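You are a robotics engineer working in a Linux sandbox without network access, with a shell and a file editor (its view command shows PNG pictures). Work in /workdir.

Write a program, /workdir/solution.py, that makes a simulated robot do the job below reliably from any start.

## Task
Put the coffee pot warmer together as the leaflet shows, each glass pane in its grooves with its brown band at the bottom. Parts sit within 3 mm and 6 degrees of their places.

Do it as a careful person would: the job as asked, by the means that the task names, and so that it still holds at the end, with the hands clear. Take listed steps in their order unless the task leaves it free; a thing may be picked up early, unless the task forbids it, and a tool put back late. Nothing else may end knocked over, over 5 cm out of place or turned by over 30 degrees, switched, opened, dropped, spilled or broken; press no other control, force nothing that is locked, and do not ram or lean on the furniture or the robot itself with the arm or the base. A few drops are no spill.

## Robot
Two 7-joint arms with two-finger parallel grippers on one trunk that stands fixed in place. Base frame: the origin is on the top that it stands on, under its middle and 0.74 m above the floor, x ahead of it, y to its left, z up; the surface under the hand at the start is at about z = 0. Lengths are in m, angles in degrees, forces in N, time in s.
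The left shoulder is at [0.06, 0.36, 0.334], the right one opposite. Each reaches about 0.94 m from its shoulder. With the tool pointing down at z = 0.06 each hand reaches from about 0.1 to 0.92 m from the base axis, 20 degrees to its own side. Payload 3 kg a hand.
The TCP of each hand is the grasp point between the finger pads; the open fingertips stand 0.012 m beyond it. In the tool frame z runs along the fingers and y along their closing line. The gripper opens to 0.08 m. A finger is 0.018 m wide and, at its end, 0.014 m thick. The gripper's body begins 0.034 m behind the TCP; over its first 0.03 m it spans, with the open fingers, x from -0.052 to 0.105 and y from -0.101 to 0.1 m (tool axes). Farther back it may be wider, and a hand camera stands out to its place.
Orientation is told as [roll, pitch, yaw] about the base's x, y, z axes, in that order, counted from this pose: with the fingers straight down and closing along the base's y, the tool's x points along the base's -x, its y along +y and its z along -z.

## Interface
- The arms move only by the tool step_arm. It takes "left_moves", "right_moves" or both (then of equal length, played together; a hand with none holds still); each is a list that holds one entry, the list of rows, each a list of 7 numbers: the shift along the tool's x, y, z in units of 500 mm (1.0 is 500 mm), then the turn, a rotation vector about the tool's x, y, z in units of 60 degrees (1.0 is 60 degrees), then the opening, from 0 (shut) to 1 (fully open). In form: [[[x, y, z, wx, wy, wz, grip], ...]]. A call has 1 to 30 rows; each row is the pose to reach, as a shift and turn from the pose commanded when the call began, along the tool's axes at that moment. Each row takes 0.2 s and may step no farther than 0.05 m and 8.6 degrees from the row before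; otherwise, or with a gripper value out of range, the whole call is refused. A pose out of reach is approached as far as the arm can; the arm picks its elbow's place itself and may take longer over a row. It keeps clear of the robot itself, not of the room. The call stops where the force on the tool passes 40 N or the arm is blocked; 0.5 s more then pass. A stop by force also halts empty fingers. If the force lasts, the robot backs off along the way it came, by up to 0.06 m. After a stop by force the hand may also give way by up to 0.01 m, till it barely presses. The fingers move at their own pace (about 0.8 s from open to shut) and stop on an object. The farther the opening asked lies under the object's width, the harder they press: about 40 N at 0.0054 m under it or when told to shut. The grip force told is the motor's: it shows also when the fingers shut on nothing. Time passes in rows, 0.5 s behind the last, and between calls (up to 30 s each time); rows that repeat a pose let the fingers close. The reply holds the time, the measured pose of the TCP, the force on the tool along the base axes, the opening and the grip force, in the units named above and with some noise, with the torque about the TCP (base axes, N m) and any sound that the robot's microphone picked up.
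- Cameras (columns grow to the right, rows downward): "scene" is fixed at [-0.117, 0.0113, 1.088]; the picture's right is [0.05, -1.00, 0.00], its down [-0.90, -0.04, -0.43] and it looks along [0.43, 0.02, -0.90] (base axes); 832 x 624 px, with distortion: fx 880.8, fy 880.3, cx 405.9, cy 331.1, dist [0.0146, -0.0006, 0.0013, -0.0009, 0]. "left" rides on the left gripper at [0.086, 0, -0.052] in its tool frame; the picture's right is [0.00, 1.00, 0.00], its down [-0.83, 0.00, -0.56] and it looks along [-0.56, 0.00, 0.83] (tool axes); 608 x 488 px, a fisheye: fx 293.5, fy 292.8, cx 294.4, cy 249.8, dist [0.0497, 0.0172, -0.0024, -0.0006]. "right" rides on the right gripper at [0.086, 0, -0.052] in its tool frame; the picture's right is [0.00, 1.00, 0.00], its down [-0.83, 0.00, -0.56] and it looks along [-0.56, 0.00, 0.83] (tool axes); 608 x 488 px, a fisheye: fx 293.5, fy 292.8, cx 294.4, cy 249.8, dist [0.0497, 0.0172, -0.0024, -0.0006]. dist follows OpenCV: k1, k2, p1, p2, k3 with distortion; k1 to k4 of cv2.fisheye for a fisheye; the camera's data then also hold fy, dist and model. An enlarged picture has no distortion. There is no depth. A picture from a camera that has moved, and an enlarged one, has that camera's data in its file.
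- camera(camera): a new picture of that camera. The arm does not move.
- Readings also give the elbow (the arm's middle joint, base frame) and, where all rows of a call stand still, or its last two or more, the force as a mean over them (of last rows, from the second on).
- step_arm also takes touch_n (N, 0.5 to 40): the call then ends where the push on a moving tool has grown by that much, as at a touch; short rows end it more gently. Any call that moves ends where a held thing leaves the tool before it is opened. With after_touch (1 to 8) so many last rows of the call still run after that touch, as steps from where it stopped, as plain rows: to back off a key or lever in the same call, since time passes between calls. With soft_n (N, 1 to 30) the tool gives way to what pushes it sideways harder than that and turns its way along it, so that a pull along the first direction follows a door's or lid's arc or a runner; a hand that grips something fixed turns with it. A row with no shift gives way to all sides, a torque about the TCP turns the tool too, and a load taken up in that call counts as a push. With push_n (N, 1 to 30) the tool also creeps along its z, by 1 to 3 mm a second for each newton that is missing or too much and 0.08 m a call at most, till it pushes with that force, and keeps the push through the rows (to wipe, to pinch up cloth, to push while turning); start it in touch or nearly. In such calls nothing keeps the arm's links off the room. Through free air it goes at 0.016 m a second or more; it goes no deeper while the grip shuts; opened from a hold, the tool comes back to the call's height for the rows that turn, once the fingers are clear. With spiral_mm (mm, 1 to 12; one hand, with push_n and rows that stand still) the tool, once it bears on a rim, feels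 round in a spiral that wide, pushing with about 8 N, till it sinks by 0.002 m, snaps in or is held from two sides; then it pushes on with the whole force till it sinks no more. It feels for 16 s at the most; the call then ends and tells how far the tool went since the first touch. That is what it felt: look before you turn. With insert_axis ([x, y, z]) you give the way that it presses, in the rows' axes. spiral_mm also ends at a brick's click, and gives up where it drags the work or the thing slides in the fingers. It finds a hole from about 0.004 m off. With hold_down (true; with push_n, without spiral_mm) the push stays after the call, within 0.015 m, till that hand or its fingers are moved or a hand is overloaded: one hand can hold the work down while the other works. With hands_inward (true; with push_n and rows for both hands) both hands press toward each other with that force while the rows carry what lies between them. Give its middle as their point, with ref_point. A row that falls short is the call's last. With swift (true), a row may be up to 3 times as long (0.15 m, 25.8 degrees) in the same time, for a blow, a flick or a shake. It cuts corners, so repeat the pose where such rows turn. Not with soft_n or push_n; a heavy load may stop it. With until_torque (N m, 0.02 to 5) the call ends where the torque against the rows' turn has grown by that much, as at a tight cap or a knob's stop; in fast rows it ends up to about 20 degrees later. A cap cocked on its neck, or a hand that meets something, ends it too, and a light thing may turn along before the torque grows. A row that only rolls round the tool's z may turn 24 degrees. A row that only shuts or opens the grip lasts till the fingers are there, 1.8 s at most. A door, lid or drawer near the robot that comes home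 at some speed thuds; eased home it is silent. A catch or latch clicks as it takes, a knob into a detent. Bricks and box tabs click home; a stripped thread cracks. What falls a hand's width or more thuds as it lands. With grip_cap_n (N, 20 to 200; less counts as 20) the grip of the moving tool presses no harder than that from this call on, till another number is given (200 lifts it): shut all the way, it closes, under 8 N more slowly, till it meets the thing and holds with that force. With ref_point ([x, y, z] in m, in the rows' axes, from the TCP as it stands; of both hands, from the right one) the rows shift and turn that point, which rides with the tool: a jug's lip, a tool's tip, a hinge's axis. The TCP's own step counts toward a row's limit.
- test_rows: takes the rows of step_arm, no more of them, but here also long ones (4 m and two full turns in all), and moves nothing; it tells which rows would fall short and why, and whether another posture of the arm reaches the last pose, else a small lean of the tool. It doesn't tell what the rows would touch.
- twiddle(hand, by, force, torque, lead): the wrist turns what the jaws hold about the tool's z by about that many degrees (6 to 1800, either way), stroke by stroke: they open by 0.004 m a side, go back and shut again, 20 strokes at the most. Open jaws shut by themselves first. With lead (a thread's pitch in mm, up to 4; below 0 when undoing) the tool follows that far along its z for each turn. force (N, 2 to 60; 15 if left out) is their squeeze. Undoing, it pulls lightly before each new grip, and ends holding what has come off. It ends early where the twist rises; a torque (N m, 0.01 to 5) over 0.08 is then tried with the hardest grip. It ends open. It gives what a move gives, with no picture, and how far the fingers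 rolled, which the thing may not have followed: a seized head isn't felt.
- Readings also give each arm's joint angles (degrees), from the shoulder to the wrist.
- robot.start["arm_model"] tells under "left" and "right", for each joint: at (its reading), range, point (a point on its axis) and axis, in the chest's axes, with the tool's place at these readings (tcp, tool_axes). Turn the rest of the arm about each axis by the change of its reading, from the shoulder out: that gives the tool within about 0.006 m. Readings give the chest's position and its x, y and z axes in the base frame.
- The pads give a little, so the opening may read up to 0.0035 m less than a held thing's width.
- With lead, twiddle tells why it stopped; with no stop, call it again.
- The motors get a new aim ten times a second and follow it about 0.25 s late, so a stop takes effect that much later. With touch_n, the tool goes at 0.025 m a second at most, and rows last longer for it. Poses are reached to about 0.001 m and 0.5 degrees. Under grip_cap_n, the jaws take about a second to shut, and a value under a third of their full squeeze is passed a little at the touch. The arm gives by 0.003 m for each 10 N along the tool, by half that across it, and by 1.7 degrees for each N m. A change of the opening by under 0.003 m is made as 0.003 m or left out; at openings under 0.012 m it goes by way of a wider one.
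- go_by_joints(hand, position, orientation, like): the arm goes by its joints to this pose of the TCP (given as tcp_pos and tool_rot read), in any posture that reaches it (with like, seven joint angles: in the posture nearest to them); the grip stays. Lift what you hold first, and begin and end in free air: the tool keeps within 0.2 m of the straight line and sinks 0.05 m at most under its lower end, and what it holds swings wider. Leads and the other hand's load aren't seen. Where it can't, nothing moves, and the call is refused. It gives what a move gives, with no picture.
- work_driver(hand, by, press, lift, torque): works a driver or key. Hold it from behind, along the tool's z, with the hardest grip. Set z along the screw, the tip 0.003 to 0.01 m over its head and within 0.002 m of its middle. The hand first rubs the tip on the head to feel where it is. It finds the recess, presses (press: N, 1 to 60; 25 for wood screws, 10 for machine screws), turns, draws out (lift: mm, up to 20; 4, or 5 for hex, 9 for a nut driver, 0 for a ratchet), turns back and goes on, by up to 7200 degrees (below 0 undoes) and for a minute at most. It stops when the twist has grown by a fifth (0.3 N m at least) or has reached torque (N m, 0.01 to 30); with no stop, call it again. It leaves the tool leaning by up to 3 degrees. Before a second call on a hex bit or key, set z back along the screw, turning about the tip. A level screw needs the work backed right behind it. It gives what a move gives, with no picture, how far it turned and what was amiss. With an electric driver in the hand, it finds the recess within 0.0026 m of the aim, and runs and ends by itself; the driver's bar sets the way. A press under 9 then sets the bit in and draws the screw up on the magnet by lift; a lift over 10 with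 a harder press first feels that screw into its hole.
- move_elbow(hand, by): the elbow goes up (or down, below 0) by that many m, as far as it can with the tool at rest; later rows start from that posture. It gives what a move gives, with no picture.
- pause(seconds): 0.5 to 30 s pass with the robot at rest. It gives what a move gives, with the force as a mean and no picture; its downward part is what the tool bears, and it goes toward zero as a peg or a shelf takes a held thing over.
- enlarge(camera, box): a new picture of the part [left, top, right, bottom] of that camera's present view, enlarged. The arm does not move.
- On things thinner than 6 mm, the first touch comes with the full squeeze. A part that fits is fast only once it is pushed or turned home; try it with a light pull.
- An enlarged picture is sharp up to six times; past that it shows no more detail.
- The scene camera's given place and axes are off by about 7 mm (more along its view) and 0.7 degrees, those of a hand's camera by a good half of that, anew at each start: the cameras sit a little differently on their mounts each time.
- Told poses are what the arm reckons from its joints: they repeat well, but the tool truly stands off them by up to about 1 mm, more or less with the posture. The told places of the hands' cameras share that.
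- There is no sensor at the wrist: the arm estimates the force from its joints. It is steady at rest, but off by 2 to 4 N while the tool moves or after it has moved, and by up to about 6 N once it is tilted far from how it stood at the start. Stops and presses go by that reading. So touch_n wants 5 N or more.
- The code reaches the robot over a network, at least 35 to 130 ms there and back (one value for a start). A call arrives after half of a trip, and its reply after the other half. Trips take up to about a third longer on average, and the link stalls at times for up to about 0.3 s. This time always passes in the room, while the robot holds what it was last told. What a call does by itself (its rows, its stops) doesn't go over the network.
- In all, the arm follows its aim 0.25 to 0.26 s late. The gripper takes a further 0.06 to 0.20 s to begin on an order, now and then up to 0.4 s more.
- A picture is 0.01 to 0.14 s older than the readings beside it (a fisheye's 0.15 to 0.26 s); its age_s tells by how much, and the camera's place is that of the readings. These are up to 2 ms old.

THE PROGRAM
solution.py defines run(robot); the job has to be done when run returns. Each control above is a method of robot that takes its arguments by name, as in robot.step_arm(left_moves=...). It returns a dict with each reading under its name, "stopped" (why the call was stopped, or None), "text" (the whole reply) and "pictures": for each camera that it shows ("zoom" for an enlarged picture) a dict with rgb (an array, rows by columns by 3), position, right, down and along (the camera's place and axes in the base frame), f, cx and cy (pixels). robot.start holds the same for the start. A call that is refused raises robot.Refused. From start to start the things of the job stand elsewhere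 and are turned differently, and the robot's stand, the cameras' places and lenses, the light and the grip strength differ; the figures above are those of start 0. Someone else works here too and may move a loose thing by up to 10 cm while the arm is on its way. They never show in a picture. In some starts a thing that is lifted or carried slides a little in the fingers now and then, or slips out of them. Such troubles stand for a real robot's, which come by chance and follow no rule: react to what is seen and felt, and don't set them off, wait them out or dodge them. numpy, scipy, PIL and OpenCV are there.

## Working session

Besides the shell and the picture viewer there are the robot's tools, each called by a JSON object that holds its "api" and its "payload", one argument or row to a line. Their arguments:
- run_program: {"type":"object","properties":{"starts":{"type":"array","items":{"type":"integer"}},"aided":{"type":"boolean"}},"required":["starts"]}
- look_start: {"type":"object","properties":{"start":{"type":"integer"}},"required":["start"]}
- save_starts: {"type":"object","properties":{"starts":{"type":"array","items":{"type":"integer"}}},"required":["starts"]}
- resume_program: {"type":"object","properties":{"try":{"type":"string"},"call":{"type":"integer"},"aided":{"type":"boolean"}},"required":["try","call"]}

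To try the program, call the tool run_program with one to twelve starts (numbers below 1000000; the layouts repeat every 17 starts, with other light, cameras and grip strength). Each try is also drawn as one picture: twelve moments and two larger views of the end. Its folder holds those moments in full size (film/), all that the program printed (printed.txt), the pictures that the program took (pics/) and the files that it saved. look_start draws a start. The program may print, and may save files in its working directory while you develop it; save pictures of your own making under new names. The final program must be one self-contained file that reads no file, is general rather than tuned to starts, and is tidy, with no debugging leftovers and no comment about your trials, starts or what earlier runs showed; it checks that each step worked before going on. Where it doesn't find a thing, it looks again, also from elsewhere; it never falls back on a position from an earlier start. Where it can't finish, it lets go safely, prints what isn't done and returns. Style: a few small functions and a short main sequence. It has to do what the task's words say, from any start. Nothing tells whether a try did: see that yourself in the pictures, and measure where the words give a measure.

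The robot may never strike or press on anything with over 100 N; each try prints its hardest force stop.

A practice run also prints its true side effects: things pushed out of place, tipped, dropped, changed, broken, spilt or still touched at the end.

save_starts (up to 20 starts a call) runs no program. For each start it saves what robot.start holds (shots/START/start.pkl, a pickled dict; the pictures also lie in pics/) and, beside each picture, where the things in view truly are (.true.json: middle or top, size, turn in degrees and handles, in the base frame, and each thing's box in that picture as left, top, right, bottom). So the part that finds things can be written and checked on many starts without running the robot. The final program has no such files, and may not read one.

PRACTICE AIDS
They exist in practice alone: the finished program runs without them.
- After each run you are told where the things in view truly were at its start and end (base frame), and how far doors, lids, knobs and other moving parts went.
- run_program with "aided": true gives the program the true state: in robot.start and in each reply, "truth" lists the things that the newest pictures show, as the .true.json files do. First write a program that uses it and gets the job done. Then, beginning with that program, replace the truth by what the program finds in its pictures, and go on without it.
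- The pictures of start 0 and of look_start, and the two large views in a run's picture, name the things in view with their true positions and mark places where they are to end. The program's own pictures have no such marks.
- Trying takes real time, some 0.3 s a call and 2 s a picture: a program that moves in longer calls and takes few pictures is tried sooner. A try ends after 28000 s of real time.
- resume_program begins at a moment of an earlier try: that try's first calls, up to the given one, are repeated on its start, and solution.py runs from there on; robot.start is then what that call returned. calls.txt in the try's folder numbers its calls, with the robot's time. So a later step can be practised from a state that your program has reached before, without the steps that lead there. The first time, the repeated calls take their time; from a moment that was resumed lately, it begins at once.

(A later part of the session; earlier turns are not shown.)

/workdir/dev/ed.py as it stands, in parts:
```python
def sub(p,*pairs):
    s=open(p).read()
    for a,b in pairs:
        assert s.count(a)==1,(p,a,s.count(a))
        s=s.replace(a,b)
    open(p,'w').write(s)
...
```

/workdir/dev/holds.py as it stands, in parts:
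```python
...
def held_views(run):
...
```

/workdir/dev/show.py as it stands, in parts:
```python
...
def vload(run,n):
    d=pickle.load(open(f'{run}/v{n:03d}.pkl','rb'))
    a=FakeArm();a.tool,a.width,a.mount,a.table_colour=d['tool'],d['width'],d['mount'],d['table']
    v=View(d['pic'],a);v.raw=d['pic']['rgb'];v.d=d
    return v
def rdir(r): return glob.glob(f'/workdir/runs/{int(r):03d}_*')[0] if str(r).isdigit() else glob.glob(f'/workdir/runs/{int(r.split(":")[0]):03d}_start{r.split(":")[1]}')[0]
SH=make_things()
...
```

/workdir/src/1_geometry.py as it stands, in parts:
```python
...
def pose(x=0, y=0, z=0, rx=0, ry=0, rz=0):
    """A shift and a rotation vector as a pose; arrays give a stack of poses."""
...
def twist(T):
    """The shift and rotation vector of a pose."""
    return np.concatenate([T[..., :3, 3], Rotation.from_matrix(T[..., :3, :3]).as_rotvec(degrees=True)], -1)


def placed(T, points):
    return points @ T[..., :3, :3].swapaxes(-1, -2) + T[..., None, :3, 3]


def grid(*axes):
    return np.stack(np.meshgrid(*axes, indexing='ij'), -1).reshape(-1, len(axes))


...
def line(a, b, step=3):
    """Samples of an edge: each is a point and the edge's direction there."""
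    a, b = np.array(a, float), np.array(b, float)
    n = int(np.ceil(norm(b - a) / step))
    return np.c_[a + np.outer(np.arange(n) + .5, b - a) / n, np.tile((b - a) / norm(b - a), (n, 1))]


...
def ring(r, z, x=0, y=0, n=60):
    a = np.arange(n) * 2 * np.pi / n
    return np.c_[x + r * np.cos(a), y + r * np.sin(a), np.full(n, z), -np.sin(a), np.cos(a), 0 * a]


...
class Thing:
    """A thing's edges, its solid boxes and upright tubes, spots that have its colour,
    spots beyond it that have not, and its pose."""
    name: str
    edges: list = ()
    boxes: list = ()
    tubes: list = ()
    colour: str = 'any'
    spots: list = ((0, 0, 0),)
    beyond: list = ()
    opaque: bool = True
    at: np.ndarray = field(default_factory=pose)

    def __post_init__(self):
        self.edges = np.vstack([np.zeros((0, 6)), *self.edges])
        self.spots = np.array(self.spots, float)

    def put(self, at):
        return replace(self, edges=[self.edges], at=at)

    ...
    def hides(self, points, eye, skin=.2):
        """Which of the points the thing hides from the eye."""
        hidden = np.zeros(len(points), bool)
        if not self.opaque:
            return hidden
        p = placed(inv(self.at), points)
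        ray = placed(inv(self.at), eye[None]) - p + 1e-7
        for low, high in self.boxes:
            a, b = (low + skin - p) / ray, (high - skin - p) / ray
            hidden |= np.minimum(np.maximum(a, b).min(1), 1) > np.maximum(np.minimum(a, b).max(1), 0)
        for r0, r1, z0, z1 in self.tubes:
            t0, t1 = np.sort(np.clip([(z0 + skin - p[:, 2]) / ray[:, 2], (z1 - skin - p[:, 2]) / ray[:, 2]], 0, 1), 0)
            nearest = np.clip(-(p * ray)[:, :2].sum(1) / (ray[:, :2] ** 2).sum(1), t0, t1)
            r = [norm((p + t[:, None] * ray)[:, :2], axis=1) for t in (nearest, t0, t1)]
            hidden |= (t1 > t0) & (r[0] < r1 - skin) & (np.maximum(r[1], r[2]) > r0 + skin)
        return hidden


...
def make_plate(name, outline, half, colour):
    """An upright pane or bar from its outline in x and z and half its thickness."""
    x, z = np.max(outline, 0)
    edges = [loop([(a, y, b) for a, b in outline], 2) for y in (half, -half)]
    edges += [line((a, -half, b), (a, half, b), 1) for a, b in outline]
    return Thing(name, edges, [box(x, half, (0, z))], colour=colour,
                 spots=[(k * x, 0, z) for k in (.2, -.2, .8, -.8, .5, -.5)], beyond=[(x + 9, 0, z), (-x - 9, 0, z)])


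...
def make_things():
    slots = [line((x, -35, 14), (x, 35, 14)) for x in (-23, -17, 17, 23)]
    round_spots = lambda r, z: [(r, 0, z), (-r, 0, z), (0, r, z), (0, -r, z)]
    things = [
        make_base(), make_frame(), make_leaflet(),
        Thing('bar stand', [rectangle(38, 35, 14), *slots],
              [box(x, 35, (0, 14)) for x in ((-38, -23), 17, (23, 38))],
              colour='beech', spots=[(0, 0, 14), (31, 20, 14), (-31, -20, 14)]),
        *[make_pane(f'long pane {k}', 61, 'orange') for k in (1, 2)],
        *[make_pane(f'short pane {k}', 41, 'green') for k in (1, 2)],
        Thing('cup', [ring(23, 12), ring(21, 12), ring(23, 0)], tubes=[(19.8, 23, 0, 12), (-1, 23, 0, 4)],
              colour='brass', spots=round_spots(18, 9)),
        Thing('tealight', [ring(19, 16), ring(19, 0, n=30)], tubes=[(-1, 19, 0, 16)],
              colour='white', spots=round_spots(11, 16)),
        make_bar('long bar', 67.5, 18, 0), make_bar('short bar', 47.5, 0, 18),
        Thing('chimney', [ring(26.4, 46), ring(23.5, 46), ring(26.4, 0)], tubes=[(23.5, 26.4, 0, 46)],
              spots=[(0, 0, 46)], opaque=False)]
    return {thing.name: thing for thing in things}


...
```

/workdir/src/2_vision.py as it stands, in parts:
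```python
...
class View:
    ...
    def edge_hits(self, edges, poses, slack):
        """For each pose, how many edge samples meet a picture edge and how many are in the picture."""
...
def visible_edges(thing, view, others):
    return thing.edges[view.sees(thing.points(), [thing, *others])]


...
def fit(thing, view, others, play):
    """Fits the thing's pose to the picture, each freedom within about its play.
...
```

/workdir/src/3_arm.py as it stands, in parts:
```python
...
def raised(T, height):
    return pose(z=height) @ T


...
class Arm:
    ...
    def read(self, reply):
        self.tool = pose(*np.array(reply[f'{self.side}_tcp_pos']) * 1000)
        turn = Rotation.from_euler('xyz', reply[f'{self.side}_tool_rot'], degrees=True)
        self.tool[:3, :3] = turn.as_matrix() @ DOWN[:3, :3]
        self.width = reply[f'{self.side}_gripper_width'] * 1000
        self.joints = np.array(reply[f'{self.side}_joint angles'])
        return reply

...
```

```bash
cd /workdir; cat dev/debug_tail.py dev/build.sh dev/brief.sh dev/show.py dev/holds.py dev/ed.py dev/off.py dev/t_plan.py dev/t_search.py; ls runs; ls runs/013_start1 | head -30
```

```text
# ---- debugging (dev only)
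import pickle as _pk, time as _tm, traceback as _tb
np.set_printoptions(suppress=True, linewidth=200, precision=2)
_L = open('log.txt', 'w', buffering=1); _N = [0]; _S = {'truth': None, 'time': 0, 'calls': 0}
def _log(*a): print(f"[{_S['time']:.0f}s c{_S['calls']}]", *a, file=_L)
class _Rob:
    def __init__(s, r): s._r, s.start, s.Refused = r, r.start, r.Refused
    def __getattr__(s, n):
        def f(**k):
            _S['calls'] += 1
            try: o = getattr(s._r, n)(**k)
            except s._r.Refused as e: _log('REFUSED', n, str(e)[:150]); raise
            _S['time'] = o.get('time', _S['time']); _S['pic'] = o.get('pictures'); _S['last'] = o if 'left_tcp_pos' in o else _S.get('last')
            if o.get('truth'):
                _S['truth'] = o['truth']; held = _S.get('held', '?')
                for t in o['truth']:
                    if 'pane' in t['name'] and 'stand' not in t['name']: continue
                    c = np.array(t['centre']) * 1000; old = _S.setdefault('pos', {}).get(t['name']); _S['pos'][t['name']] = c
                    if old is not None and norm(c - old) > 3 and held not in t['name']: _log('NOTE moved', t['name'], old, c - old, 'tilt', t['tilt'], 'yaw', t['yaw'])
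            if o.get('stopped'): _log('STOP', n, o['stopped'], '|', [l for l in o['text'].split('\n') if 'sound' in l or 'heard' in l])
            elif any(w in o['text'] for w in ('sound', 'heard', 'thud', 'click')): _log('SOUND', [l for l in o['text'].split('\n') if any(w in l for w in ('sound', 'heard', 'thud', 'click'))])
            if n == 'test_rows' and 'fall short' in o['text']: _log('test:', o['text'][:170].replace('\n', ' '))
            return o
        return f
_look = Arm.look
def _look2(self, points):
    v = _look(self, points); _N[0] += 1; v.n = _N[0]; o = _S['last']
    _pk.dump({'pic': _S['pic']['zoom'], 'truth': _S['truth'], 'last': {k: x for k, x in o.items() if k != 'pictures'}, 'mount': self.mount, 'table': self.table_colour, 'side': self.side, 'tool': self.tool, 'width': self.width}, open(f'v{v.n:03d}.pkl', 'wb'))
    return v
Arm.look = _look2
_KEY = {'base': 'warmer base', 'frame': 'crown', 'leaflet': 'leaflet', 'bar stand': 'bar stand', 'long pane': 'orange', 'short pane': 'green', 'cup': 'candle cup', 'tealight': 'tealight', 'long bar': 'long brass', 'short bar': 'short brass', 'chimney': 'chimney'}
def _err(t, at):
    c = [o for o in _S['truth'] or [] if _KEY[t.name.rstrip(' 12')] in o['name']]
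    if not c: return ''
    mid = placed(at, np.array([[0, 0, t.edges[:, 2].max() / 2]]))[0]
    o = min(c, key=lambda o: norm(np.array(o['centre']) * 1000 - mid))
    return f"err{(mid - np.array(o['centre']) * 1000).round(1)} tilt{o['tilt']}"
_F = []
def _wrap(name):
    f = globals()[name]
    def g(thing, view, others, *a):
        _S['depth'] = _S.get('depth', 0) + 1
        try: at, s = f(thing, view, others, *a)
        finally: _S['depth'] -= 1
        if _S['depth'] == 0:
            v = view[-1] if isinstance(view, list) else view
            _log(f'  v{v.n} {name} {thing.name} {s:.2f} d{twist(inv(thing.at) @ at)}' if name != 'search' else f'  search {thing.name} {s:.2f} at{twist(at)[[0, 1, 2, 5]]}', _err(thing, at))
            if name != 'search': _F.append((v.n, thing.name, thing.at.copy(), at, s, [(o.name, o.at.copy()) for o in others], v.arm.mount, a)); _pk.dump(_F, open('fits.pkl', 'wb'))
        return at, s
    globals()[name] = g
for _n in ('settle', 'fit', 'search'): _wrap(_n)
def _trace(cls, name, show):
    f = getattr(cls, name)
    def g(self, *a, **k):
        r = f(self, *a, **k); m = show(self, r, *a, **k)
        if m: _log(m)
        return r
    setattr(cls, name, g)
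_trace(Arm, 'grip', lambda s, r, o: f"grip {s.side} {o} -> {s.width:.1f} F{_S['last'][s.side + '_grasp_force']} at{s.tool[:3, 3]}")
_trace(Arm, 'move', lambda s, r, *w, **k: (not r or k.get('step', 40) < 5) and f"    move {r} z{s.aim[2, 3]:.1f} off{s.tool[:3, 3] - s.aim[:3, 3]} goal{s.tool[:3, 3] - w[-1][:3, 3] if not r else ''} F{_S['last'][s.side + '_contact_force']} w{s.width:.1f}" + ('' if r else f' q{s.joints}'))
_trace(Bench, 'calibrate', lambda s, r, arm, b: f'mount {arm.side} {twist(arm.mount)}')
_trace(Job, 'bring', lambda s, r, *a, **k: _S.update(held=_KEY[s.step.part.rstrip(' 12')]))
_trace(Arm, 'raise_elbow', lambda s, r: f'elbow {s.joints}')
_mh = Job.measure_hold
def _mh2(s, v):
    h = s.held; _mh(s, v); d = twist(inv(h) @ s.held)
    if norm(d[[0, 2, 4]]) > 2: _log('NOTE hold', s.part.name, f'v{v.n}', d)
Job.measure_hold = _mh2
_trace(Job, 'still_held', lambda s, r, v: not r and f'NOTE not still held {s.part.name} v{v.n}')
_trace(Job, 'set_aside', lambda s, r, st: f'NOTE aside {st.part} {r}')
_pr = Job.present
def _pr2(s, spin):
    _S['n', s.step.part] = _S.get(('n', s.step.part), 0) + 1
    if _S['n', s.step.part] > 1: _log('NOTE retry', s.step.part)
    _pr(s, spin)
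Job.present = _pr2
_trace(Job, 'take', lambda s, r, st, p, o: f"TOOK {p.name} {r and (r.arm.side, round(r.cost, 1), o.index(r), twist(r.grasp @ DOWN))}")
_trace(Job, 'fit_part', lambda s, r, st: f"FITTED {st.part} {twist(inv(st.goal) @ s.bench.fitted[st.part])}")
_ti = Trouble.__init__
def _ti2(self, *a): _log('TROUBLE', *a); _ti(self, *a)
Trouble.__init__ = _ti2
_run = run
def run(robot):
    t0 = _tm.time()
    try: _run(_Rob(robot))
    except Exception: _log(_tb.format_exc()); raise
    finally: _log(f'real {_tm.time() - t0:.0f}s cpu {_tm.process_time():.0f}s')
#!/bin/sh
# usage: build.sh [final]
cd /workdir; if [ "$1" = final ]; then cat src/[0-9]_*.py > solution.py; else cat src/[0-9]_*.py dev/debug_tail.py > solution.py; fi; python -m py_compile solution.py && wc -l solution.py
#!/bin/sh
# brief.sh RUNNO : notable lines of each log
for d in /workdir/runs/$(printf %03d $1)_*; do echo "== $(basename $d) $(tail -1 $d/log.txt)"; grep -E "TROUBLE|STOP|REFUSED|SOUND|move False|NOTE|Error" $d/log.txt | sed 's/the force on the tool changed.*/touch/' | cut -c1-${2:-150} | head -${3:-14}; done
"""show.py run vN [vN..] : overlays of the logged fits"""
import sys; sys.path.insert(0,'/workdir/dev')
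exec(open('/workdir/dev/off.py').read())
def vload(run,n):
    d=pickle.load(open(f'{run}/v{n:03d}.pkl','rb'))
    a=FakeArm();a.tool,a.width,a.mount,a.table_colour=d['tool'],d['width'],d['mount'],d['table']
    v=View(d['pic'],a);v.raw=d['pic']['rgb'];v.d=d
    return v
def rdir(r): return glob.glob(f'/workdir/runs/{int(r):03d}_*')[0] if str(r).isdigit() else glob.glob(f'/workdir/runs/{int(r.split(":")[0]):03d}_start{r.split(":")[1]}')[0]
SH=make_things()
if __name__=='__main__':
    run=rdir(sys.argv[1]);F=pickle.load(open(run+'/fits.pkl','rb'));files=[]
    for a in sys.argv[2:]:
        raw=a.endswith('r');n=int(a.rstrip('r'));v=vload(run,n);fs={f[1]:f for f in F if f[0]==n and f[1] in SH}
        im=cv2.resize(v.raw[...,::-1],None,fx=2,fy=2,interpolation=cv2.INTER_CUBIC)
        if not raw:
          for f in fs.values():
            v.arm.mount=f[6];t=SH[f[1]].put(f[3]);others=[SH[k].put(at) for k,at in f[5] if k in SH]
            e=visible_edges(t,v,others)
            if len(e):
                uv=v.project(placed(t.at,e[:,:3]))[0];w=v.edge_points(e,t.at,.15)[2]
                for p,ww in zip(uv,w): cv2.circle(im,tuple(((p+.5)*2*16-8).astype(int)),24,(0,255,0) if ww>.4 else (0,0,255),-1,cv2.LINE_AA,4)
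            sp=placed(t.at,t.spots)
            for p,c,s in zip(v.project(sp)[0],v.colour_vote(sp,t.colour),v.sees(sp,others,-3)): cv2.circle(im,tuple((p*2).astype(int)),9,(255,255,0) if c>0 else (255,0,255),2 if s else 1)
        cv2.putText(im,f'v{n}',(10,40),0,1.3,(0,255,255),2)
        files.append(f'/workdir/tmp/s{len(files)}.png');cv2.imwrite(files[-1],im)
    k=len(files);sheet('/workdir/tmp/show.png',files,1 if k==1 else 2 if k<=4 else 3,1200 if k==1 else 800 if k<=4 else 600)
"""true in-hand offsets of the held part (from truth) vs my fit, for aided runs"""
import sys; A=sys.argv[1:]; sys.argv=['x']; __name__='m'
exec(open('/workdir/dev/show.py').read())
def held_views(run):
    F=pickle.load(open(run+'/fits.pkl','rb'))
    for f in F:
        if f[1]!='base' and not f[5]:
            d=pickle.load(open(f'{run}/v{f[0]:03d}.pkl','rb'))
            if d['truth'] is None: continue
            t=SH[f[1]];c=[o for o in d['truth'] if KEY[f[1].rstrip(' 12')] in o['name']]
            if not c: continue
            o=min(c,key=lambda o:norm(np.array(o['centre'])*1000-d['tool'][:3,3]))
            yield f,d,o
if __name__=='m' and A:
  for r in A:
    for run in sorted(glob.glob(f'/workdir/runs/{int(r):03d}_*')):
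        last=None;s=''
        for f,d,o in held_views(run):
            p=placed(inv(d['tool']),np.array([o['centre']])*1000)[0]
            if last is None or last[0]!=f[1]: s+=f"\n  {f[1]}:"
            elif norm(p-last[1])<1.8: continue
            s+=f" v{f[0]}({p[0]:.0f},{p[2]:.0f},t{o['tilt']})";last=f[1],p
        print(os.path.basename(run),s.replace('\n','').replace(' pane ','').replace('long','L').replace('short','S'))
def sub(p,*pairs):
    s=open(p).read()
    for a,b in pairs:
        assert s.count(a)==1,(p,a,s.count(a))
        s=s.replace(a,b)
    open(p,'w').write(s)
def between(p,a,b,new):
    s=open(p).read();i=s.index(a);j=s.index(b,i+1) if b else len(s)
    open(p,'w').write(s[:i]+new+s[j:])
"""offline helpers: load src modules + saved pictures"""
import pickle,glob,sys,time,os
sys.path.insert(0,'/workdir/dev')
for f in sorted(glob.glob('/workdir/src/[0-9]_*.py')): exec(compile(open(f).read(),f,'exec'))
from sheet import sheet
np.set_printoptions(suppress=True,linewidth=200,precision=2)
class FakeArm:
    def __init__(s): s.mount=pose();s.table_colour=None
def toolpose(l,h):
    T=pose(*np.array(l[h+'_tcp_pos'])*1000);T[:3,:3]=Rotation.from_euler('xyz',l[h+'_tool_rot'],degrees=True).as_matrix()@np.diag([-1.,1,-1]);return T
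def load(f,arms):
    d=pickle.load(open(f,'rb'));l=d['last'];p=d['pic']
    h=min(('left','right'),key=lambda h:norm(np.array(l[h+'_tcp_pos'])-p['position']))
    a=arms.setdefault(h,FakeArm());a.tool=toolpose(l,h);a.width=l[h+'_gripper_width']*1000
    v=View(p,a);v.last=l;v.raw=p['rgb']
    if a.table_colour is None: a.table_colour=np.median(v.rgb.reshape(-1,3),0)+4
    return v
def overlay(v,things,others=None,z=2,raw=None):
    im=cv2.resize((v.raw if raw is None else raw)[...,::-1],None,fx=z,fy=z,interpolation=cv2.INTER_CUBIC)
    for t in things:
        e=visible_edges(t,v,[o for o in (things if others is None else others) if o is not t])
        if len(e):
            uv=v.project(placed(t.at,e[:,:3]))[0];w=v.edge_points(e,t.at,.15)[2]
            for p,ww in zip(uv,w): cv2.circle(im,tuple(((p+.5)*z*16-8).astype(int)),10*z,(0,255,0) if ww>.4 else (0,0,255),-1,cv2.LINE_AA,4)
    return im
KEY={'base':'warmer base','frame':'crown','leaflet':'leaflet','bar stand':'bar stand','long pane':'orange','short pane':'green','cup':'candle cup','tealight':'tealight','long bar':'long brass','short bar':'short brass','chimney':'chimney'}
def truth_err(t,truth):
    key=KEY[t.name.rstrip(' 12')];c=[o for o in truth if key in o['name']]
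    if not c: return None
    o=min(c,key=lambda o:norm(np.array(o['centre'][:2])*1000-t.at[:2,3]))
    yaw=np.degrees(np.arctan2(t.at[1,0],t.at[0,0]))
    return np.r_[t.at[:2,3]-np.array(o['centre'][:2])*1000,t.at[2,3]-o['foot_top_z'][0]*1000,0 if t.tubes else (yaw-o['yaw']+45)%90-45]
def sdir(s): return f'/workdir/runs/00{4 if s<9 else 5}_start{17+s}'
def all_truth(s):
    out={}
    for f in glob.glob(sdir(s)+'/survey*.pkl'):
        for o in pickle.load(open(f,'rb'))['last']['truth']: out[o['name'],tuple(o['centre'])]=o
    for o in pickle.load(open(sdir(s)+'/truth0.pkl','rb')): out[o['name'],tuple(o['centre'])]=o
    return list(out.values())
exec(open('/workdir/dev/off.py').read())
class R: pass
def world(s):
    truth=all_truth(s);things=make_things();used=[]
    for n,t in things.items():
        o=next(o for o in truth if KEY[n.rstrip(' 12')] in o['name'] and not any(o['name']==u['name'] and norm(np.subtract(o['centre'],u['centre']))<.01 for u in used));used.append(o)
        t.at=pose(*np.array(o['centre'][:2])*1000,o['foot_top_z'][0]*1000,rz=o['yaw']+(90 if n=='bar stand' else 0))
    things['pane stand']=make_pane_stand([t for n,t in things.items() if 'pane' in n]);return things
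if __name__=='__main__':
  for s in map(int,sys.argv[1:]):
    r=R();r.start=pickle.load(open(f'/workdir/shots/{s}/start.pkl','rb'));arms=[Arm(r,'left'),Arm(r,'right')];things=world(s);fix=make_robot();out=[];t0=time.time()
    for st in STEPS:
        p=things[st.part];oth=fix+[t for t in things.values() if t is not p];goal=things['base'].at@st.goal
        pl=plans(arms,st,p,goal,oth)
        if pl: b=pl[0];lean=np.degrees(np.arccos(-b.grasp[2,2]));out.append(f'{b.arm.side[0]}{b.cost:.0f}'+(f'/{lean:.0f}°' if lean>1 else ''))
        else: out.append(st.part.upper())
        p.at=goal
    print(s,' '.join(out),f'{time.time()-t0:.0f}s',flush=True)
exec(open('/workdir/dev/off.py').read())
for s in map(int,sys.argv[1:]):
    arms={};t0=time.time();views=[load(f'{sdir(s)}/survey{k}.pkl',arms) for k in range(4)];truth=all_truth(s)
    things=make_things();area=grid(np.arange(-20,620,3.),np.arange(-620,570,3.));known=make_robot();out=[]
    for n,t in things.items():
        t1=time.time()
        if 'pane' in n: t.at=pose(z=6)
        t.at,sup=search(t,views,known,area[(area[:,0]>380)&(abs(area[:,1])<400)] if n=='leaflet' else area)
        if n=='base':
            for h,a in arms.items():
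                cv=[load(f'{sdir(s)}/cal_{h}{k}.pkl',arms) for k in range(3) if os.path.exists(f'{sdir(s)}/cal_{h}{k}.pkl')]
                f=[settle(t,v,[],(15,15,12,0,0,2),(3,3,5,.5,.5,2)) for v in cv]
                m,at=mount_error(cv,np.array([x[0] for x in f]));f0=f;a.mount=a.mount@m
                f=[settle(t.put(at),v,[],(2,2,2,0,0,0),(3,3,5,.5,.5,2)) for v in cv];m2,at=mount_error(cv,np.array([x[0] for x in f]));a.mount=a.mount@m2;_=f[0][0];su=np.ptp([twist(x[0]) for x in f],axis=0)
                if min(x[1] for x in f0+f)<.6 or su[:3].max()>.6: print(h,len(cv),np.array([x[1] for x in f]),su,twist(m),truth_err(t.put(at),truth))
            t.at=at
        if n=='short pane 2': known.append(make_pane_stand([things[k] for k in things if 'pane' in k]))
        known.append(t);e=truth_err(t,truth)
        out.append(f'{n[:7]}:{sup:.2f}'+(f'/{norm(e[:3]):.1f}' if e is not None else '/?')+f'/{time.time()-t1:.0f}s'+('!!!!' if e is not None and norm(e[:3])>5 else ''))
    print(s,' '.join(o for o in out if '!' in o and 'leaf' not in o or float(o.split(':')[1][:4])<.58),f'{time.time()-t0:.0f}s',flush=True)
    sheet(f'/workdir/tmp/s{s}.png',[overlay(v,list(things.values())) for v in views],2,900)
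002_start0
003_start0
004_start17
004_start18
004_start19
004_start20
004_start21
004_start22
004_start23
004_start24
004_start25
005_start26
005_start27
005_start28
005_start29
005_start30
005_start31
005_start32
005_start33
006_start0
007_start0
008_start3
009_start0
010_start0
011_start0
011_start6
012_start0
013_start0
013_start1
013_start2
013_start3
013_start4
013_start5
013_start6
013_start7
014_start6
calls.txt
film
film.png
fits.pkl
log.txt
pics
printed.txt
solution.py
v001.pkl
v002.pkl
v003.pkl
v004.pkl
v005.pkl
v006.pkl
v007.pkl
v008.pkl
v009.pkl
v010.pkl
v011.pkl
v012.pkl
v013.pkl
v014.pkl
v015.pkl
v016.pkl
v017.pkl
v018.pkl
v019.pkl
v020.pkl
v021.pkl
v022.pkl
```

```bash
cd /workdir; export OMP_NUM_THREADS=1; dev/brief.sh 13 140 12; python dev/holds.py 13
```

```text
== 013_start0 [567s c396] real 936s cpu 79s
[127s c58] NOTE moved brass candle cup [157. 165.   6.] [ 0.  0. 16.] tilt 0 yaw -114.0
[176s c90] NOTE moved white tealight [169.  -2.   8.] [ 0.  0. 16.] tilt 0 yaw 174.0
[223s c123] NOTE moved short glass chimney [263. 312.  23.] [ 0.  0. 16.] tilt 0 yaw -156.0
[269s c159] NOTE not still held long pane 1 v31
[269s c159] NOTE retry long pane 1
[273s c162] NOTE hold long pane 1 v32 [ 2.26  0.48 -1.4   0.04 -0.93 -0.2 ]
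[282s c169] STOP step_arm stopped in row 4 (right hand): touch
[282s c169]     move False z144.5 off[ 0.99  1.61 -0.02] goal[ 0.99  1.61 62.88] F[0.6, 2.1, -1.6] w3.6 q[ 24.4  -5.5  34.2 157.2   5.9  28.
[282s c170] NOTE retry long pane 1
[287s c173] NOTE hold long pane 1 v34 [-0.91 -0.09 -0.56  0.04  2.31 -0.13]
[294s c180] STOP step_arm stopped in row 3 (right hand): touch
[294s c180]     move False z145.0 off[0.38 0.7  0.09] goal[ 0.38  0.7  62.79] F[0.7, 0.4, 0.0] w3.4 q[ 26.1  -6.4  32.6 158.7   9.7  25.8 -4
== 013_start1 [799s c473] real 1249s cpu 175s
[122s c54] TROUBLE the chimney is no longer where it was
[191s c80] TROUBLE the chimney is no longer where it was
[269s c112] NOTE moved short glass chimney [106. -18.  23.] [ 0.  0. 16.] tilt 0 yaw 33.0
[286s c124] NOTE aside chimney True
[313s c138] NOTE moved long brass grate bar [230. -73.   9.] [ 0.  0. 16.] tilt 0 yaw -85.0
[332s c150] NOTE aside long bar True
[338s c152] NOTE moved leaflet [613. -31. 133.] [ 61. -52.   0.] tilt 0 yaw -92.0
[338s c152] STOP go_by_joints stopped (right hand): the arm was blocked; the commanded pose is now the measured one | []
[364s c165] NOTE moved brass candle cup [ 177. -123.    6.] [ 0.  1. 16.] tilt 0 yaw 169.0
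[402s c194] NOTE moved white tealight [480. 245.   8.] [ 0.  0. 16.] tilt 0 yaw -81.0
[448s c226] NOTE moved short glass chimney [164. 120.  23.] [ 1.  0. 16.] tilt 0 yaw -12.0
[459s c233] NOTE not still held chimney v46
== 013_start2 [874s c367] real 1875s cpu 870s
[74s c45] NOTE aside long bar False
[130s c58] NOTE moved brass candle cup [290. 287.   6.] [ 0.  0. 16.] tilt 0 yaw -101.0
[132s c59] STOP step_arm stopped in row 6 (right hand): the held thing left the tool; the commanded pose is now the measured one | []
[132s c59]     move False z133.3 off[0.8  0.18 0.22] goal[ -5.35 209.62  -1.8 ] F[0.0, 0.6, 1.8] w0.0 q[ 21.5  33.3  45.4 116.  -34.3  44.4 
[132s c59] TROUBLE the cup slipped out of the fingers
[159s c78] NOTE aside long bar False
[206s c89] NOTE retry cup
[228s c107] NOTE aside long bar False
[271s c118] NOTE moved white tealight [ 78. 149.   8.] [ 0. -1. 16.] tilt 0 yaw 104.0
[293s c136] NOTE aside long bar False
[335s c147] NOTE moved short glass chimney [158. 174.  23.] [ 1. -1. 16.] tilt 0 yaw -162.0
[357s c164] NOTE aside long bar False
== 013_start3 [676s c448] real 1098s cpu 84s
[130s c58] NOTE moved long brass grate bar [132. -49.   9.] [-1. -1. 16.] tilt 0 yaw 44.0
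[136s c61] NOTE hold long bar v15 [ 2.8   0.   -4.19 -0.52 -2.11  0.12]
[149s c70] NOTE aside long bar True
[177s c84] NOTE moved brass candle cup [475. -28.   6.] [ 0.  1. 17.] tilt 0 yaw -157.0
[228s c115] NOTE moved white tealight [ 85. 103.   8.] [ 1.  0. 16.] tilt 0 yaw -38.0
[237s c119] NOTE hold tealight v24 [ 0.53  0.24 -0.78 -0.12  1.8   0.  ]
[268s c145] NOTE moved short glass chimney [275. 256.  23.] [ 0.  0. 16.] tilt 0 yaw 28.0
[318s c180] NOTE hold long pane 1 v34 [-0.69 -0.85 -3.21 -0.11 -0.76 -0.14]
[322s c184] NOTE not still held long pane 1 v35
[322s c184] NOTE retry long pane 1
[331s c191] NOTE not still held long pane 1 v37
[331s c191] NOTE retry long pane 1
== 013_start4 [960s c483] real 1632s cpu 431s
[75s c45] NOTE aside short bar False
[121s c56] NOTE moved brass candle cup [116. -34.   6.] [-1.  0. 16.] tilt 0 yaw 146.0
[144s c73] NOTE aside short bar False
[185s c84] NOTE moved white tealight [494.  83.   8.] [ 0.  1. 16.] tilt 0 yaw -170.0
[208s c101] NOTE aside short bar False
[263s c115] NOTE moved short glass chimney [315. 189.  23.] [ 1.  0. 17.] tilt 0 yaw 5.0
[276s c122] NOTE not still held chimney v26
[276s c122] NOTE retry chimney
[298s c140] NOTE aside short bar False
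[372s c172] NOTE aside short bar False
[436s c201] NOTE aside short bar False
[501s c230] NOTE aside short bar False
== 013_start5 [716s c446] real 1134s cpu 133s
[144s c63] NOTE moved long brass grate bar [ 45. -99.   9.] [ 0.  0. 16.] tilt 0 yaw 2.0
[150s c66] NOTE hold long bar v16 [ 1.1  -0.31 -0.89 -0.03 -4.09  0.13]
[163s c75] NOTE aside long bar True
[188s c89] NOTE moved brass candle cup [178.  72.   7.] [ 0.  0. 16.] tilt 0 yaw -21.0
[233s c120] NOTE moved white tealight [486. 248.   8.] [ 0. -1. 16.] tilt 0 yaw 105.0
[280s c152] NOTE moved short glass chimney [277. 177.  23.] [ 0.  0. 16.] tilt 0 yaw -145.0
[301s c170] NOTE aside long pane 1 False
[301s c170] TROUBLE the long pane 1 cannot be reached
[417s c220] NOTE not still held long pane 1 v43
[417s c220] NOTE retry long pane 1
[425s c227] NOTE not still held long pane 1 v45
[425s c227] NOTE retry long pane 1
== 013_start6 [1094s c2362] real 4220s cpu 639s
[129s c58] NOTE moved brass candle cup [292. 417.   6.] [ 0. -1. 17.] tilt 0 yaw -54.0
[173s c88] NOTE moved white tealight [451. -38.   8.] [ 0. -1. 17.] tilt 0 yaw -156.0
[186s c95] NOTE not still held tealight v21
[186s c95] NOTE retry tealight
[190s c98] NOTE hold tealight v22 [-1.14  0.24  1.38  0.14 -1.19  0.  ]
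[228s c125] NOTE moved short glass chimney [478. 323.  23.] [ 0.  0. 16.] tilt 0 yaw 179.0
[279s c164] NOTE not still held long pane 1 v33
[279s c164] NOTE retry long pane 1
[287s c171] NOTE not still held long pane 1 v35
[287s c171] NOTE retry long pane 1
[295s c178] NOTE not still held long pane 1 v37
[295s c178] NOTE retry long pane 1
== 013_start7 [612s c281] real 980s cpu 249s
[129s c58] NOTE moved brass candle cup [432.  75.   6.] [ 0. -1. 17.] tilt 0 yaw -64.0
[176s c99] NOTE moved white tealight [206. 369.   8.] [ 0.  0. 16.] tilt 0 yaw -15.0
[198s c111] NOTE aside tealight True
[275s c157] NOTE moved short glass chimney [379. 404.  23.] [-1.  0. 16.] tilt 0 yaw 63.0
[277s c158] STOP step_arm stopped in row 5 (right hand): the held thing left the tool; the commanded pose is now the measured one | []
[277s c158]     move False z160.4 off[-0.79  0.1  -0.62] goal[ 61.26 315.9    0.15] F[0.3, -1.6, -1.6] w0.0 q[  47.9   60.4   33.3   60.2  -
[277s c158] TROUBLE the chimney slipped out of the fingers
[390s c200] TROUBLE not found: chimney
[501s c240] TROUBLE not found: chimney
[603s c280] TROUBLE not found: chimney
013_start0   cup: v15(-0,12,t0)  tealight: v20(-1,13,t0)  chimney: v25(-1,17,t1)  L1: v30(0,29,t0)  L2: v43(-1,30,t0)  S1: v48(-1,29,t0)  S2: v53(1,28,t0)  frame: v58(0,7,t0)  L bar: v63(21,4,t1)  S bar: v68(20,5,t0)
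013_start1   chimney: v27(-12,16,t0)  L bar: v31(38,4,t0)  cup: v35(-0,12,t1)  tealight: v40(-0,13,t1)  chimney: v45(-0,17,t1)  L1: v56(-1,29,t0) v72(-0,39,t0) v83(-0,30,t0) v92(0,32,t0)
013_start2   cup: v21(-2,13,t0)  tealight: v26(1,13,t0)  chimney: v31(0,17,t1)  L1: v36(-1,45,t0)  L2: v43(-0,30,t0)  S1: v48(1,29,t0)  S2: v55(0,29,t1)  frame: v60(-1,6,t0)
013_start3   L bar: v15(37,15,t0)  cup: v19(-2,11,t0)  tealight: v24(0,13,t0)  chimney: v29(1,17,t1)  L1: v34(0,29,t0)  L2: v43(0,28,t0)  S1: v64(1,28,t0)  S2: v69(0,28,t0)  frame: v74(-19,12,t0)  L bar: v79(1,5,t0)  S bar: v84(20,6,t0)
013_start4   cup: v15(3,13,t1)  tealight: v20(1,13,t1)  chimney: v25(-1,17,t0)  L1: v32(-1,28,t0)  L2: v37(-0,29,t0)  S1: v42(-1,29,t0)  S2: v47(-0,29,t0) v75(0,32,t0)
013_start5   L bar: v16(27,31,t4)  cup: v20(-2,12,t0)  tealight: v25(-1,15,t0)  chimney: v30(-2,17,t1)  L1: v42(-0,29,t0)  L2: v51(-1,28,t0) v54(-1,34,t1)  S1: v60(0,28,t0)  S2: v65(1,29,t0)  frame: v70(-0,12,t1)  L bar: v75(1,5,t0)  S bar: v80(19,5,t0)
013_start6   cup: v15(-2,13,t1)  tealight: v20(2,10,t0)  chimney: v27(1,16,t1)  L1: v32(-0,29,t0)  L2: v43(-0,29,t0)  S1: v48(1,28,t0)
013_start7   cup: v15(1,11,t0)  tealight: v20(4,16,t0) v24(0,14,t0)
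```

```bash
cd /workdir; export OMP_NUM_THREADS=1; python dev/show.py 13:6 32 33 32r 33r
```

```text
(no output)
```

View /workdir/tmp/show.png

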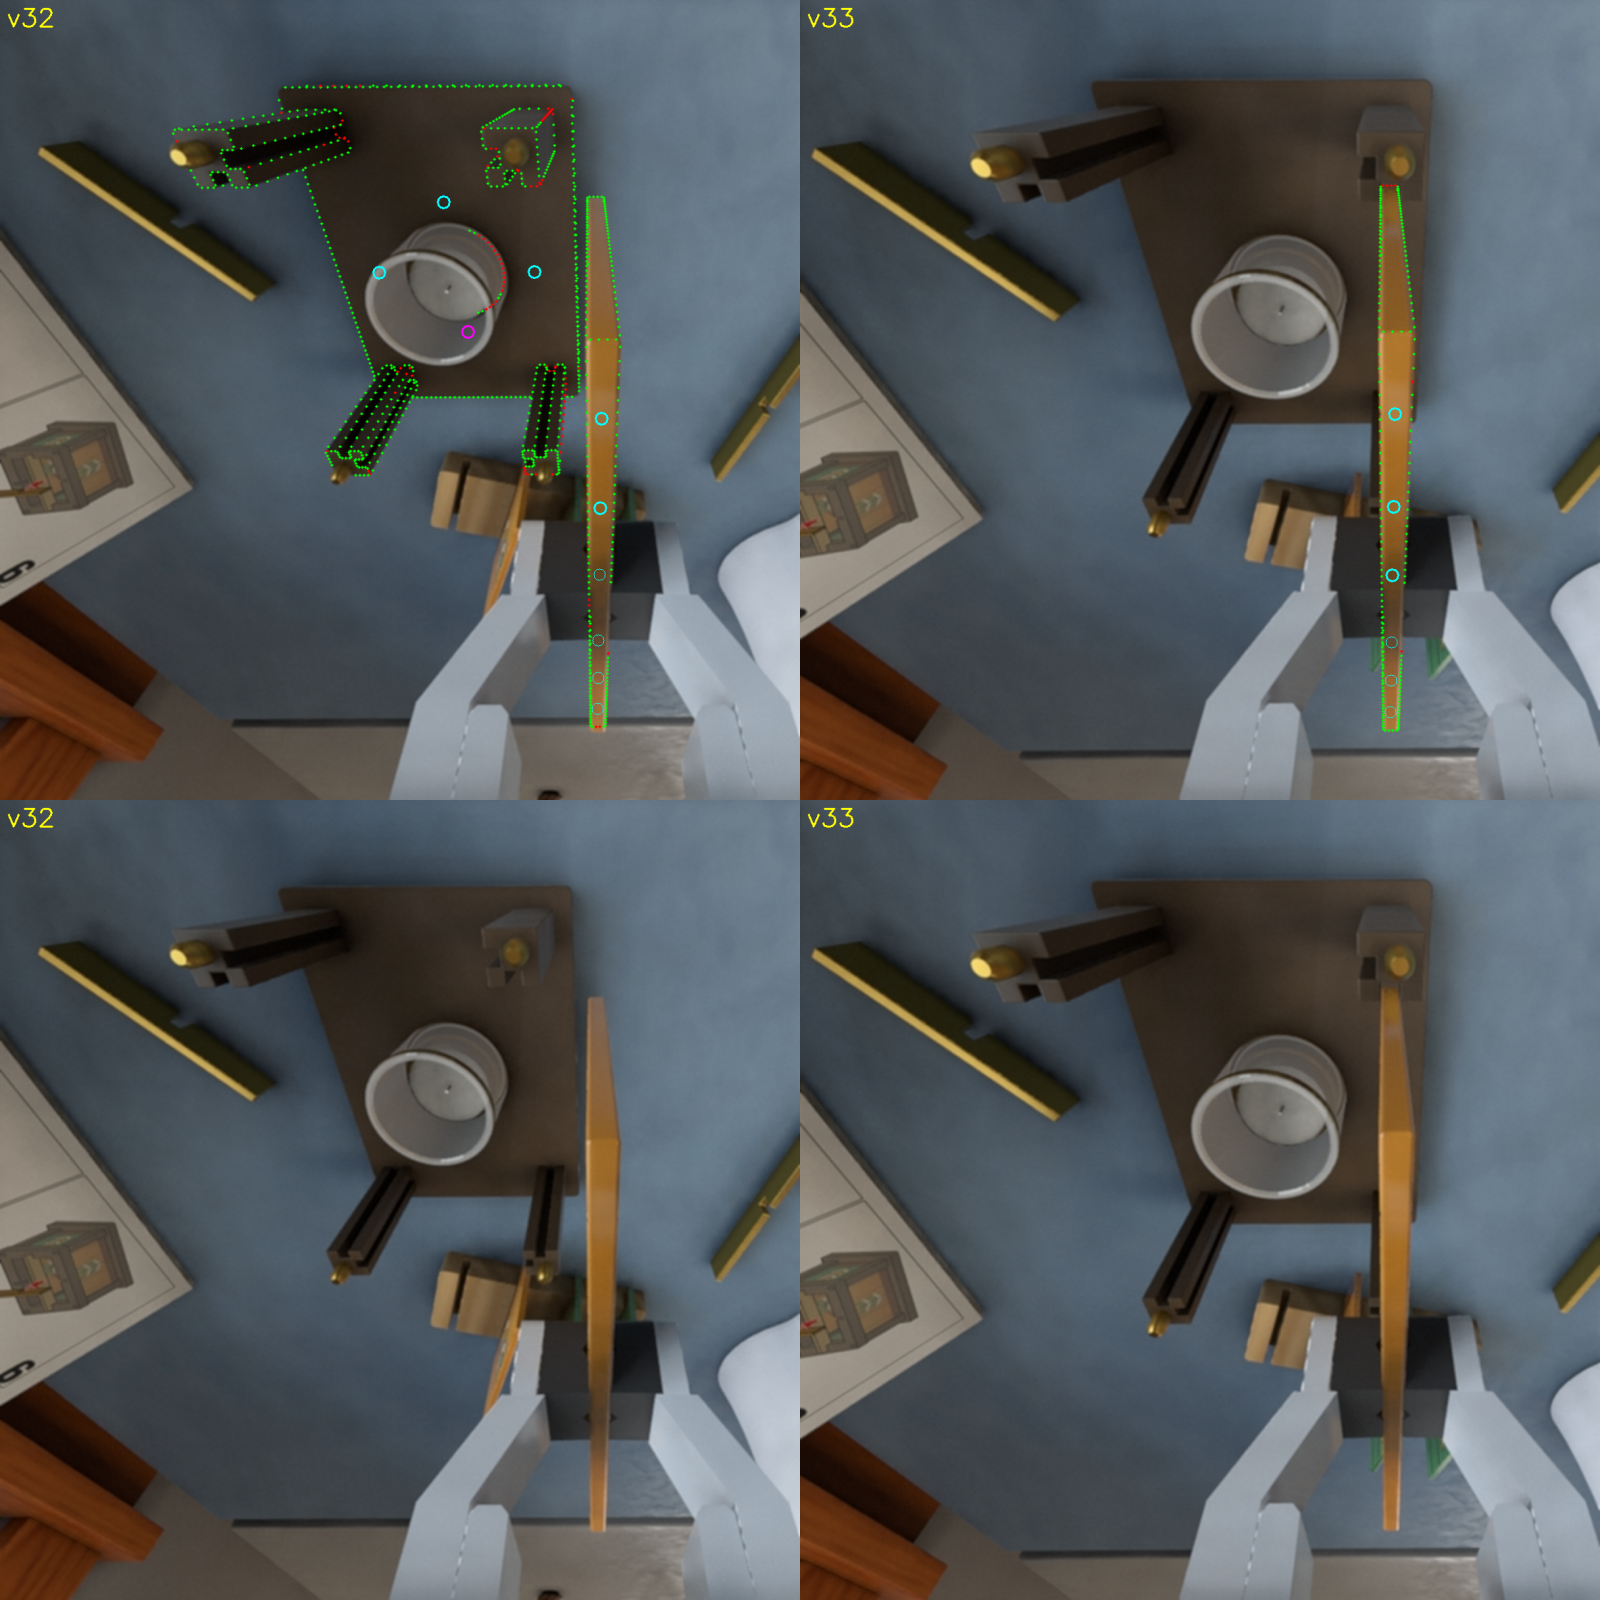

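```bash
cd /workdir; export OMP_NUM_THREADS=1; cat > tmp/e1.py <<'EOF'
exec(open('/workdir/dev/ed.py').read())
G='/workdir/src/1_geometry.py'
sub(G,
("""    edges += [line((a, -half, b), (a, half, b), 1) for a, b in outline]
""","""    edges += [line((a, -1.2, b), (a, 1.2, b), .3) for a, b in outline]
"""),
("""        Thing('cup', [ring(23, 12), ring(21, 12), ring(23, 0)], tubes=[(19.8, 23, 0, 12), (-1, 23, 0, 4)],
""","""        Thing('cup', [ring(23, 12), ring(21, 12), ring(19.9, 10.75), ring(22.8, 0)],
              tubes=[(21, 22.8, 0, 12), (19.9, 22.8, 0, 10.75), (-1, 22.8, 0, 4)],
"""),
("""[ring(19, 16), ring(19, 0, n=30)], tubes=[(-1, 19, 0, 16)],
""","""[ring(19, 16), ring(18, 0, n=30)], tubes=[(-1, 19, 8, 16), (-1, 18, 0, 8)],
"""),
("""        Thing('chimney', [ring(26.4, 46), ring(23.5, 46), ring(26.4, 0)], tubes=[(23.5, 26.4, 0, 46)],
              spots=[(0, 0, 46)], opaque=False)]
""","""        Thing('chimney', [ring(25.9, 46), ring(24.4, 46), *[ring(26.4, z) for z in (1, 5, 41, 45)]],
              tubes=[(23.5, 26.3, 0, 46)], spots=[(0, 0, 46)])]
"""),
("""    opaque: bool = True
""",""),
("""        if not self.opaque:
            return hidden
""",""))
EOF
python tmp/e1.py
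cat > dev/t_hold.py <<'EOF'
import sys; B=sys.argv[1:]; sys.argv=['x']
exec(open('/workdir/dev/holds.py').read())
def measure(part,view,tool):
    """prototype"""
    cross = replace(part, edges=[part.edges[abs(part.edges[:, 4]) > .5]])
    edges = visible_edges(cross, view, [])
    x, drop, ry = grid(np.arange(-5, 5.1, .5), np.arange(-4, 20, .5), np.arange(-8, 8.1, .5)).T
    poses = raised(tool @ pose(x, ry=ry) @ inv(tool) @ part.at, -drop)
    e=edges[np.linspace(0, len(edges) - 1, min(60,len(edges))).astype(int)]
    hits,count=view.edge_hits(e,poses,.4)
    score=hits/len(e)-.02*abs(x)-.004*abs(drop)-.015*abs(ry)
    k=score.argmax()
    rz=.001 if part.tubes else .3
    at,s1=fit(cross.put(poses[k]),view,[],(1,.3,1,.01,1,.01))
    at,s2=fit(part.put(at),view,[],(.001,1,.001,.3,.001,rz))
    return at,s1,s2,(x[k],drop[k],ry[k])
for r in B[1:]:
    run=rdir(r);seen=set();last=None
    for f,d,o in held_views(run):
        if f[0] in seen or B[0] not in f[1]: continue
        seen.add(f[0]);v=vload(run,f[0]);v.arm.mount=f[6];tool=d['tool']
        if last is None or last[0]!=f[1]: last=(f[1],inv(tool)@f[2]);print('--',r,f[1])
        part=SH[f[1]].put(tool@last[1]);t0=time.time()
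        at,s1,s2,k=measure(part,v,tool)
        mid=placed(at,np.array([[0,0,part.edges[:,2].max()/2]]))[0]
        print(f'v{f[0]} {s1:.2f} {s2:.2f}',np.array(k),twist(inv(part.at)@at),'err',(mid-np.array(o['centre'])*1000).round(1),o['tilt'],'h%.0f'%at[2,3])
EOF
python dev/t_hold.py pane 13:6 13:5
```

```text
-- 13:6 long pane 1
v32 0.61 0.86 [0. 0. 0.] [ 0.38  0.12 -0.19 -0.24 -0.14  0.25] err [-0.5  0.1 -0.1] 0 h118
v33 0.64 0.84 [-0.5  0.5 -0.5] [ 0.68  0.46 -0.34 -0.14 -0.31  0.31] err [-0.3  0.5 -0.7] 0 h89
v34 0.62 0.87 [0. 0. 0.] [ 0.16  0.42 -0.15 -0.21 -0.14  0.31] err [-0.3  0.5 -0.1] 1 h119
v35 0.63 0.84 [0. 0. 0.] [ 0.28  0.49 -0.14 -0.15 -0.18  0.25] err [-0.6  0.2 -0.4] 0 h89
v36 0.63 0.88 [ 0.  -0.5  0. ] [ 0.32  0.5   0.34 -0.16 -0.13  0.3 ] err [-1.   0.8  0.2] 0 h118
v37 0.65 0.81 [ 1.  -2.5 -1. ] [-0.18  0.72  2.5  -0.11 -0.8   0.3 ] err [-1.3 -0.6  2.7] 0 h92
v38 0.64 0.88 [ 0.  -0.5  0. ] [-0.07  0.3   0.24 -0.16 -0.1   0.32] err [-1.  -0.2  0.4] 0 h117
v39 0.63 0.85 [0. 0. 0.] [ 0.47  0.22 -0.25 -0.15 -0.2   0.28] err [-0.8  0.6  0.2] 0 h88
-- 13:6 long pane 2
v43 0.62 0.84 [0. 0. 0.] [ 0.32  0.33 -0.13 -0.1  -0.08  0.3 ] err [-0.7  0.   0.2] 0 h117
v44 0.54 0.74 [ 0.5 -3.  -0.5] [ 0.26  0.36  3.01 -0.16 -0.67  0.28] err [-0.1 -0.5  3.4] 0 h92
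-- 13:6 short pane 1
v48 0.65 0.78 [-0.5  0.   0. ] [ 0.75 -1.    0.13 -0.47 -0.34  0.25] err [-1.1  0.8 -0.6] 0 h118
v49 0.66 0.75 [-0.5 -0.5  0. ] [ 0.36 -0.64  0.55 -0.55  0.4   0.26] err [-1.2  0.4  0.4] 0 h89
-- 13:5 long pane 1
v42 0.55 0.74 [ 0.  -1.5 -0.5] [ 0.3   0.78  1.66 -0.09 -0.59  0.52] err [0.4 0.4 1.9] 0 h120
v43 0.52 0.80 [-0.5  0.   0.5] [ 0.47  0.94 -0.41 -0.07  0.22  0.53] err [ 0.4 -0.3 -0. ] 0 h90
v44 0.53 0.72 [ 0.5 -2.  -0.5] [ 0.14  0.95  2.04  0.04 -0.7   0.49] err [0.4 1.2 2.4] 0 h120
v45 0.57 0.83 [0. 0. 0.] [ 0.41  0.9  -0.38  0.   -0.14  0.56] err [0.4 0.6 0.4] 0 h89
v46 0.51 0.73 [ 1. -2. -1.] [-0.19  1.26  2.19  0.11 -0.72  0.53] err [0.7 0.7 2.9] 0 h121
v47 0.58 0.82 [-0.5  0.5  0. ] [ 0.68  0.85 -0.75 -0.08 -0.19  0.51] err [ 0.3  0.4 -0.5] 0 h90
-- 13:5 long pane 2
v51 0.52 0.77 [ 0. -2.  0.] [-0.23  0.67  2.13 -0.06 -0.08  0.55] err [0.3 0.8 1.1] 0 h120
v52 0.54 0.82 [ 0.  -0.5  0. ] [-0.24  0.78  0.7   0.03  0.17  0.53] err [ 0.6  0.6 -0.3] 0 h90
v53 0.57 0.81 [ 0.  -0.5  0. ] [-0.14  0.73  0.59 -0.01  0.21  0.57] err [ 0.9  0.8 -0.6] 0 h118
v54 0.57 0.82 [0.  6.5 0. ] [-0.02  0.87 -6.4  -0.02  0.08  0.59] err [ 1.   0.5 -1. ] 1 h82
v55 0.58 0.44 [ 2.5 -2.5 -1. ] [-1.19  1.21  2.19  0.3  -1.04  0.79] err [0.7 1.8 7.7] 1 h120
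v56 0.56 0.82 [0.  5.5 0.5] [-0.13  1.05 -5.89  0.04  0.2   0.51] err [ 0.8  0.3 -0.1] 1 h89
-- 13:5 short pane 1
v60 0.64 0.78 [ 0.  -0.5 -0.5] [ 0.42 -0.26  0.5  -0.04  0.27  0.21] err [-0.8  0.3 -0. ] 0 h118
v61 0.65 0.72 [ 0.   0.  -0.5] [ 0.76 -0.12 -0.07  0.02 -0.39  0.42] err [-0.6  0.   0.2] 1 h89
-- 13:5 short pane 2
v65 0.68 0.85 [0.5 0.  0. ] [-1.1   0.18  0.28 -0.14  0.14  0.53] err [ 0.1  0.2 -0.1] 0 h119
v66 0.66 0.83 [1. 0. 0.] [-1.31  0.17 -0.09 -0.03  0.19  0.56] err [-0.1  0.3 -0. ] 0 h89
```

```bash
cd /workdir; export OMP_NUM_THREADS=1; cat runs/013_start7/printed.txt | tail -30 | cut -c1-250; ls runs/013_start7/film
```

```text
the chimney slipped out of the fingers
not found: chimney
not found: chimney
not found: chimney
Not done: chimney, long pane 1, long pane 2, short pane 1, short pane 2, frame, long bar, short bar
00_0s.png
01_23s.png
02_49s.png
03_109s.png
04_135s.png
05_170s.png
06_205s.png
07_258s.png
08_304s.png
09_410s.png
10_500s.png
11_612s.png
```

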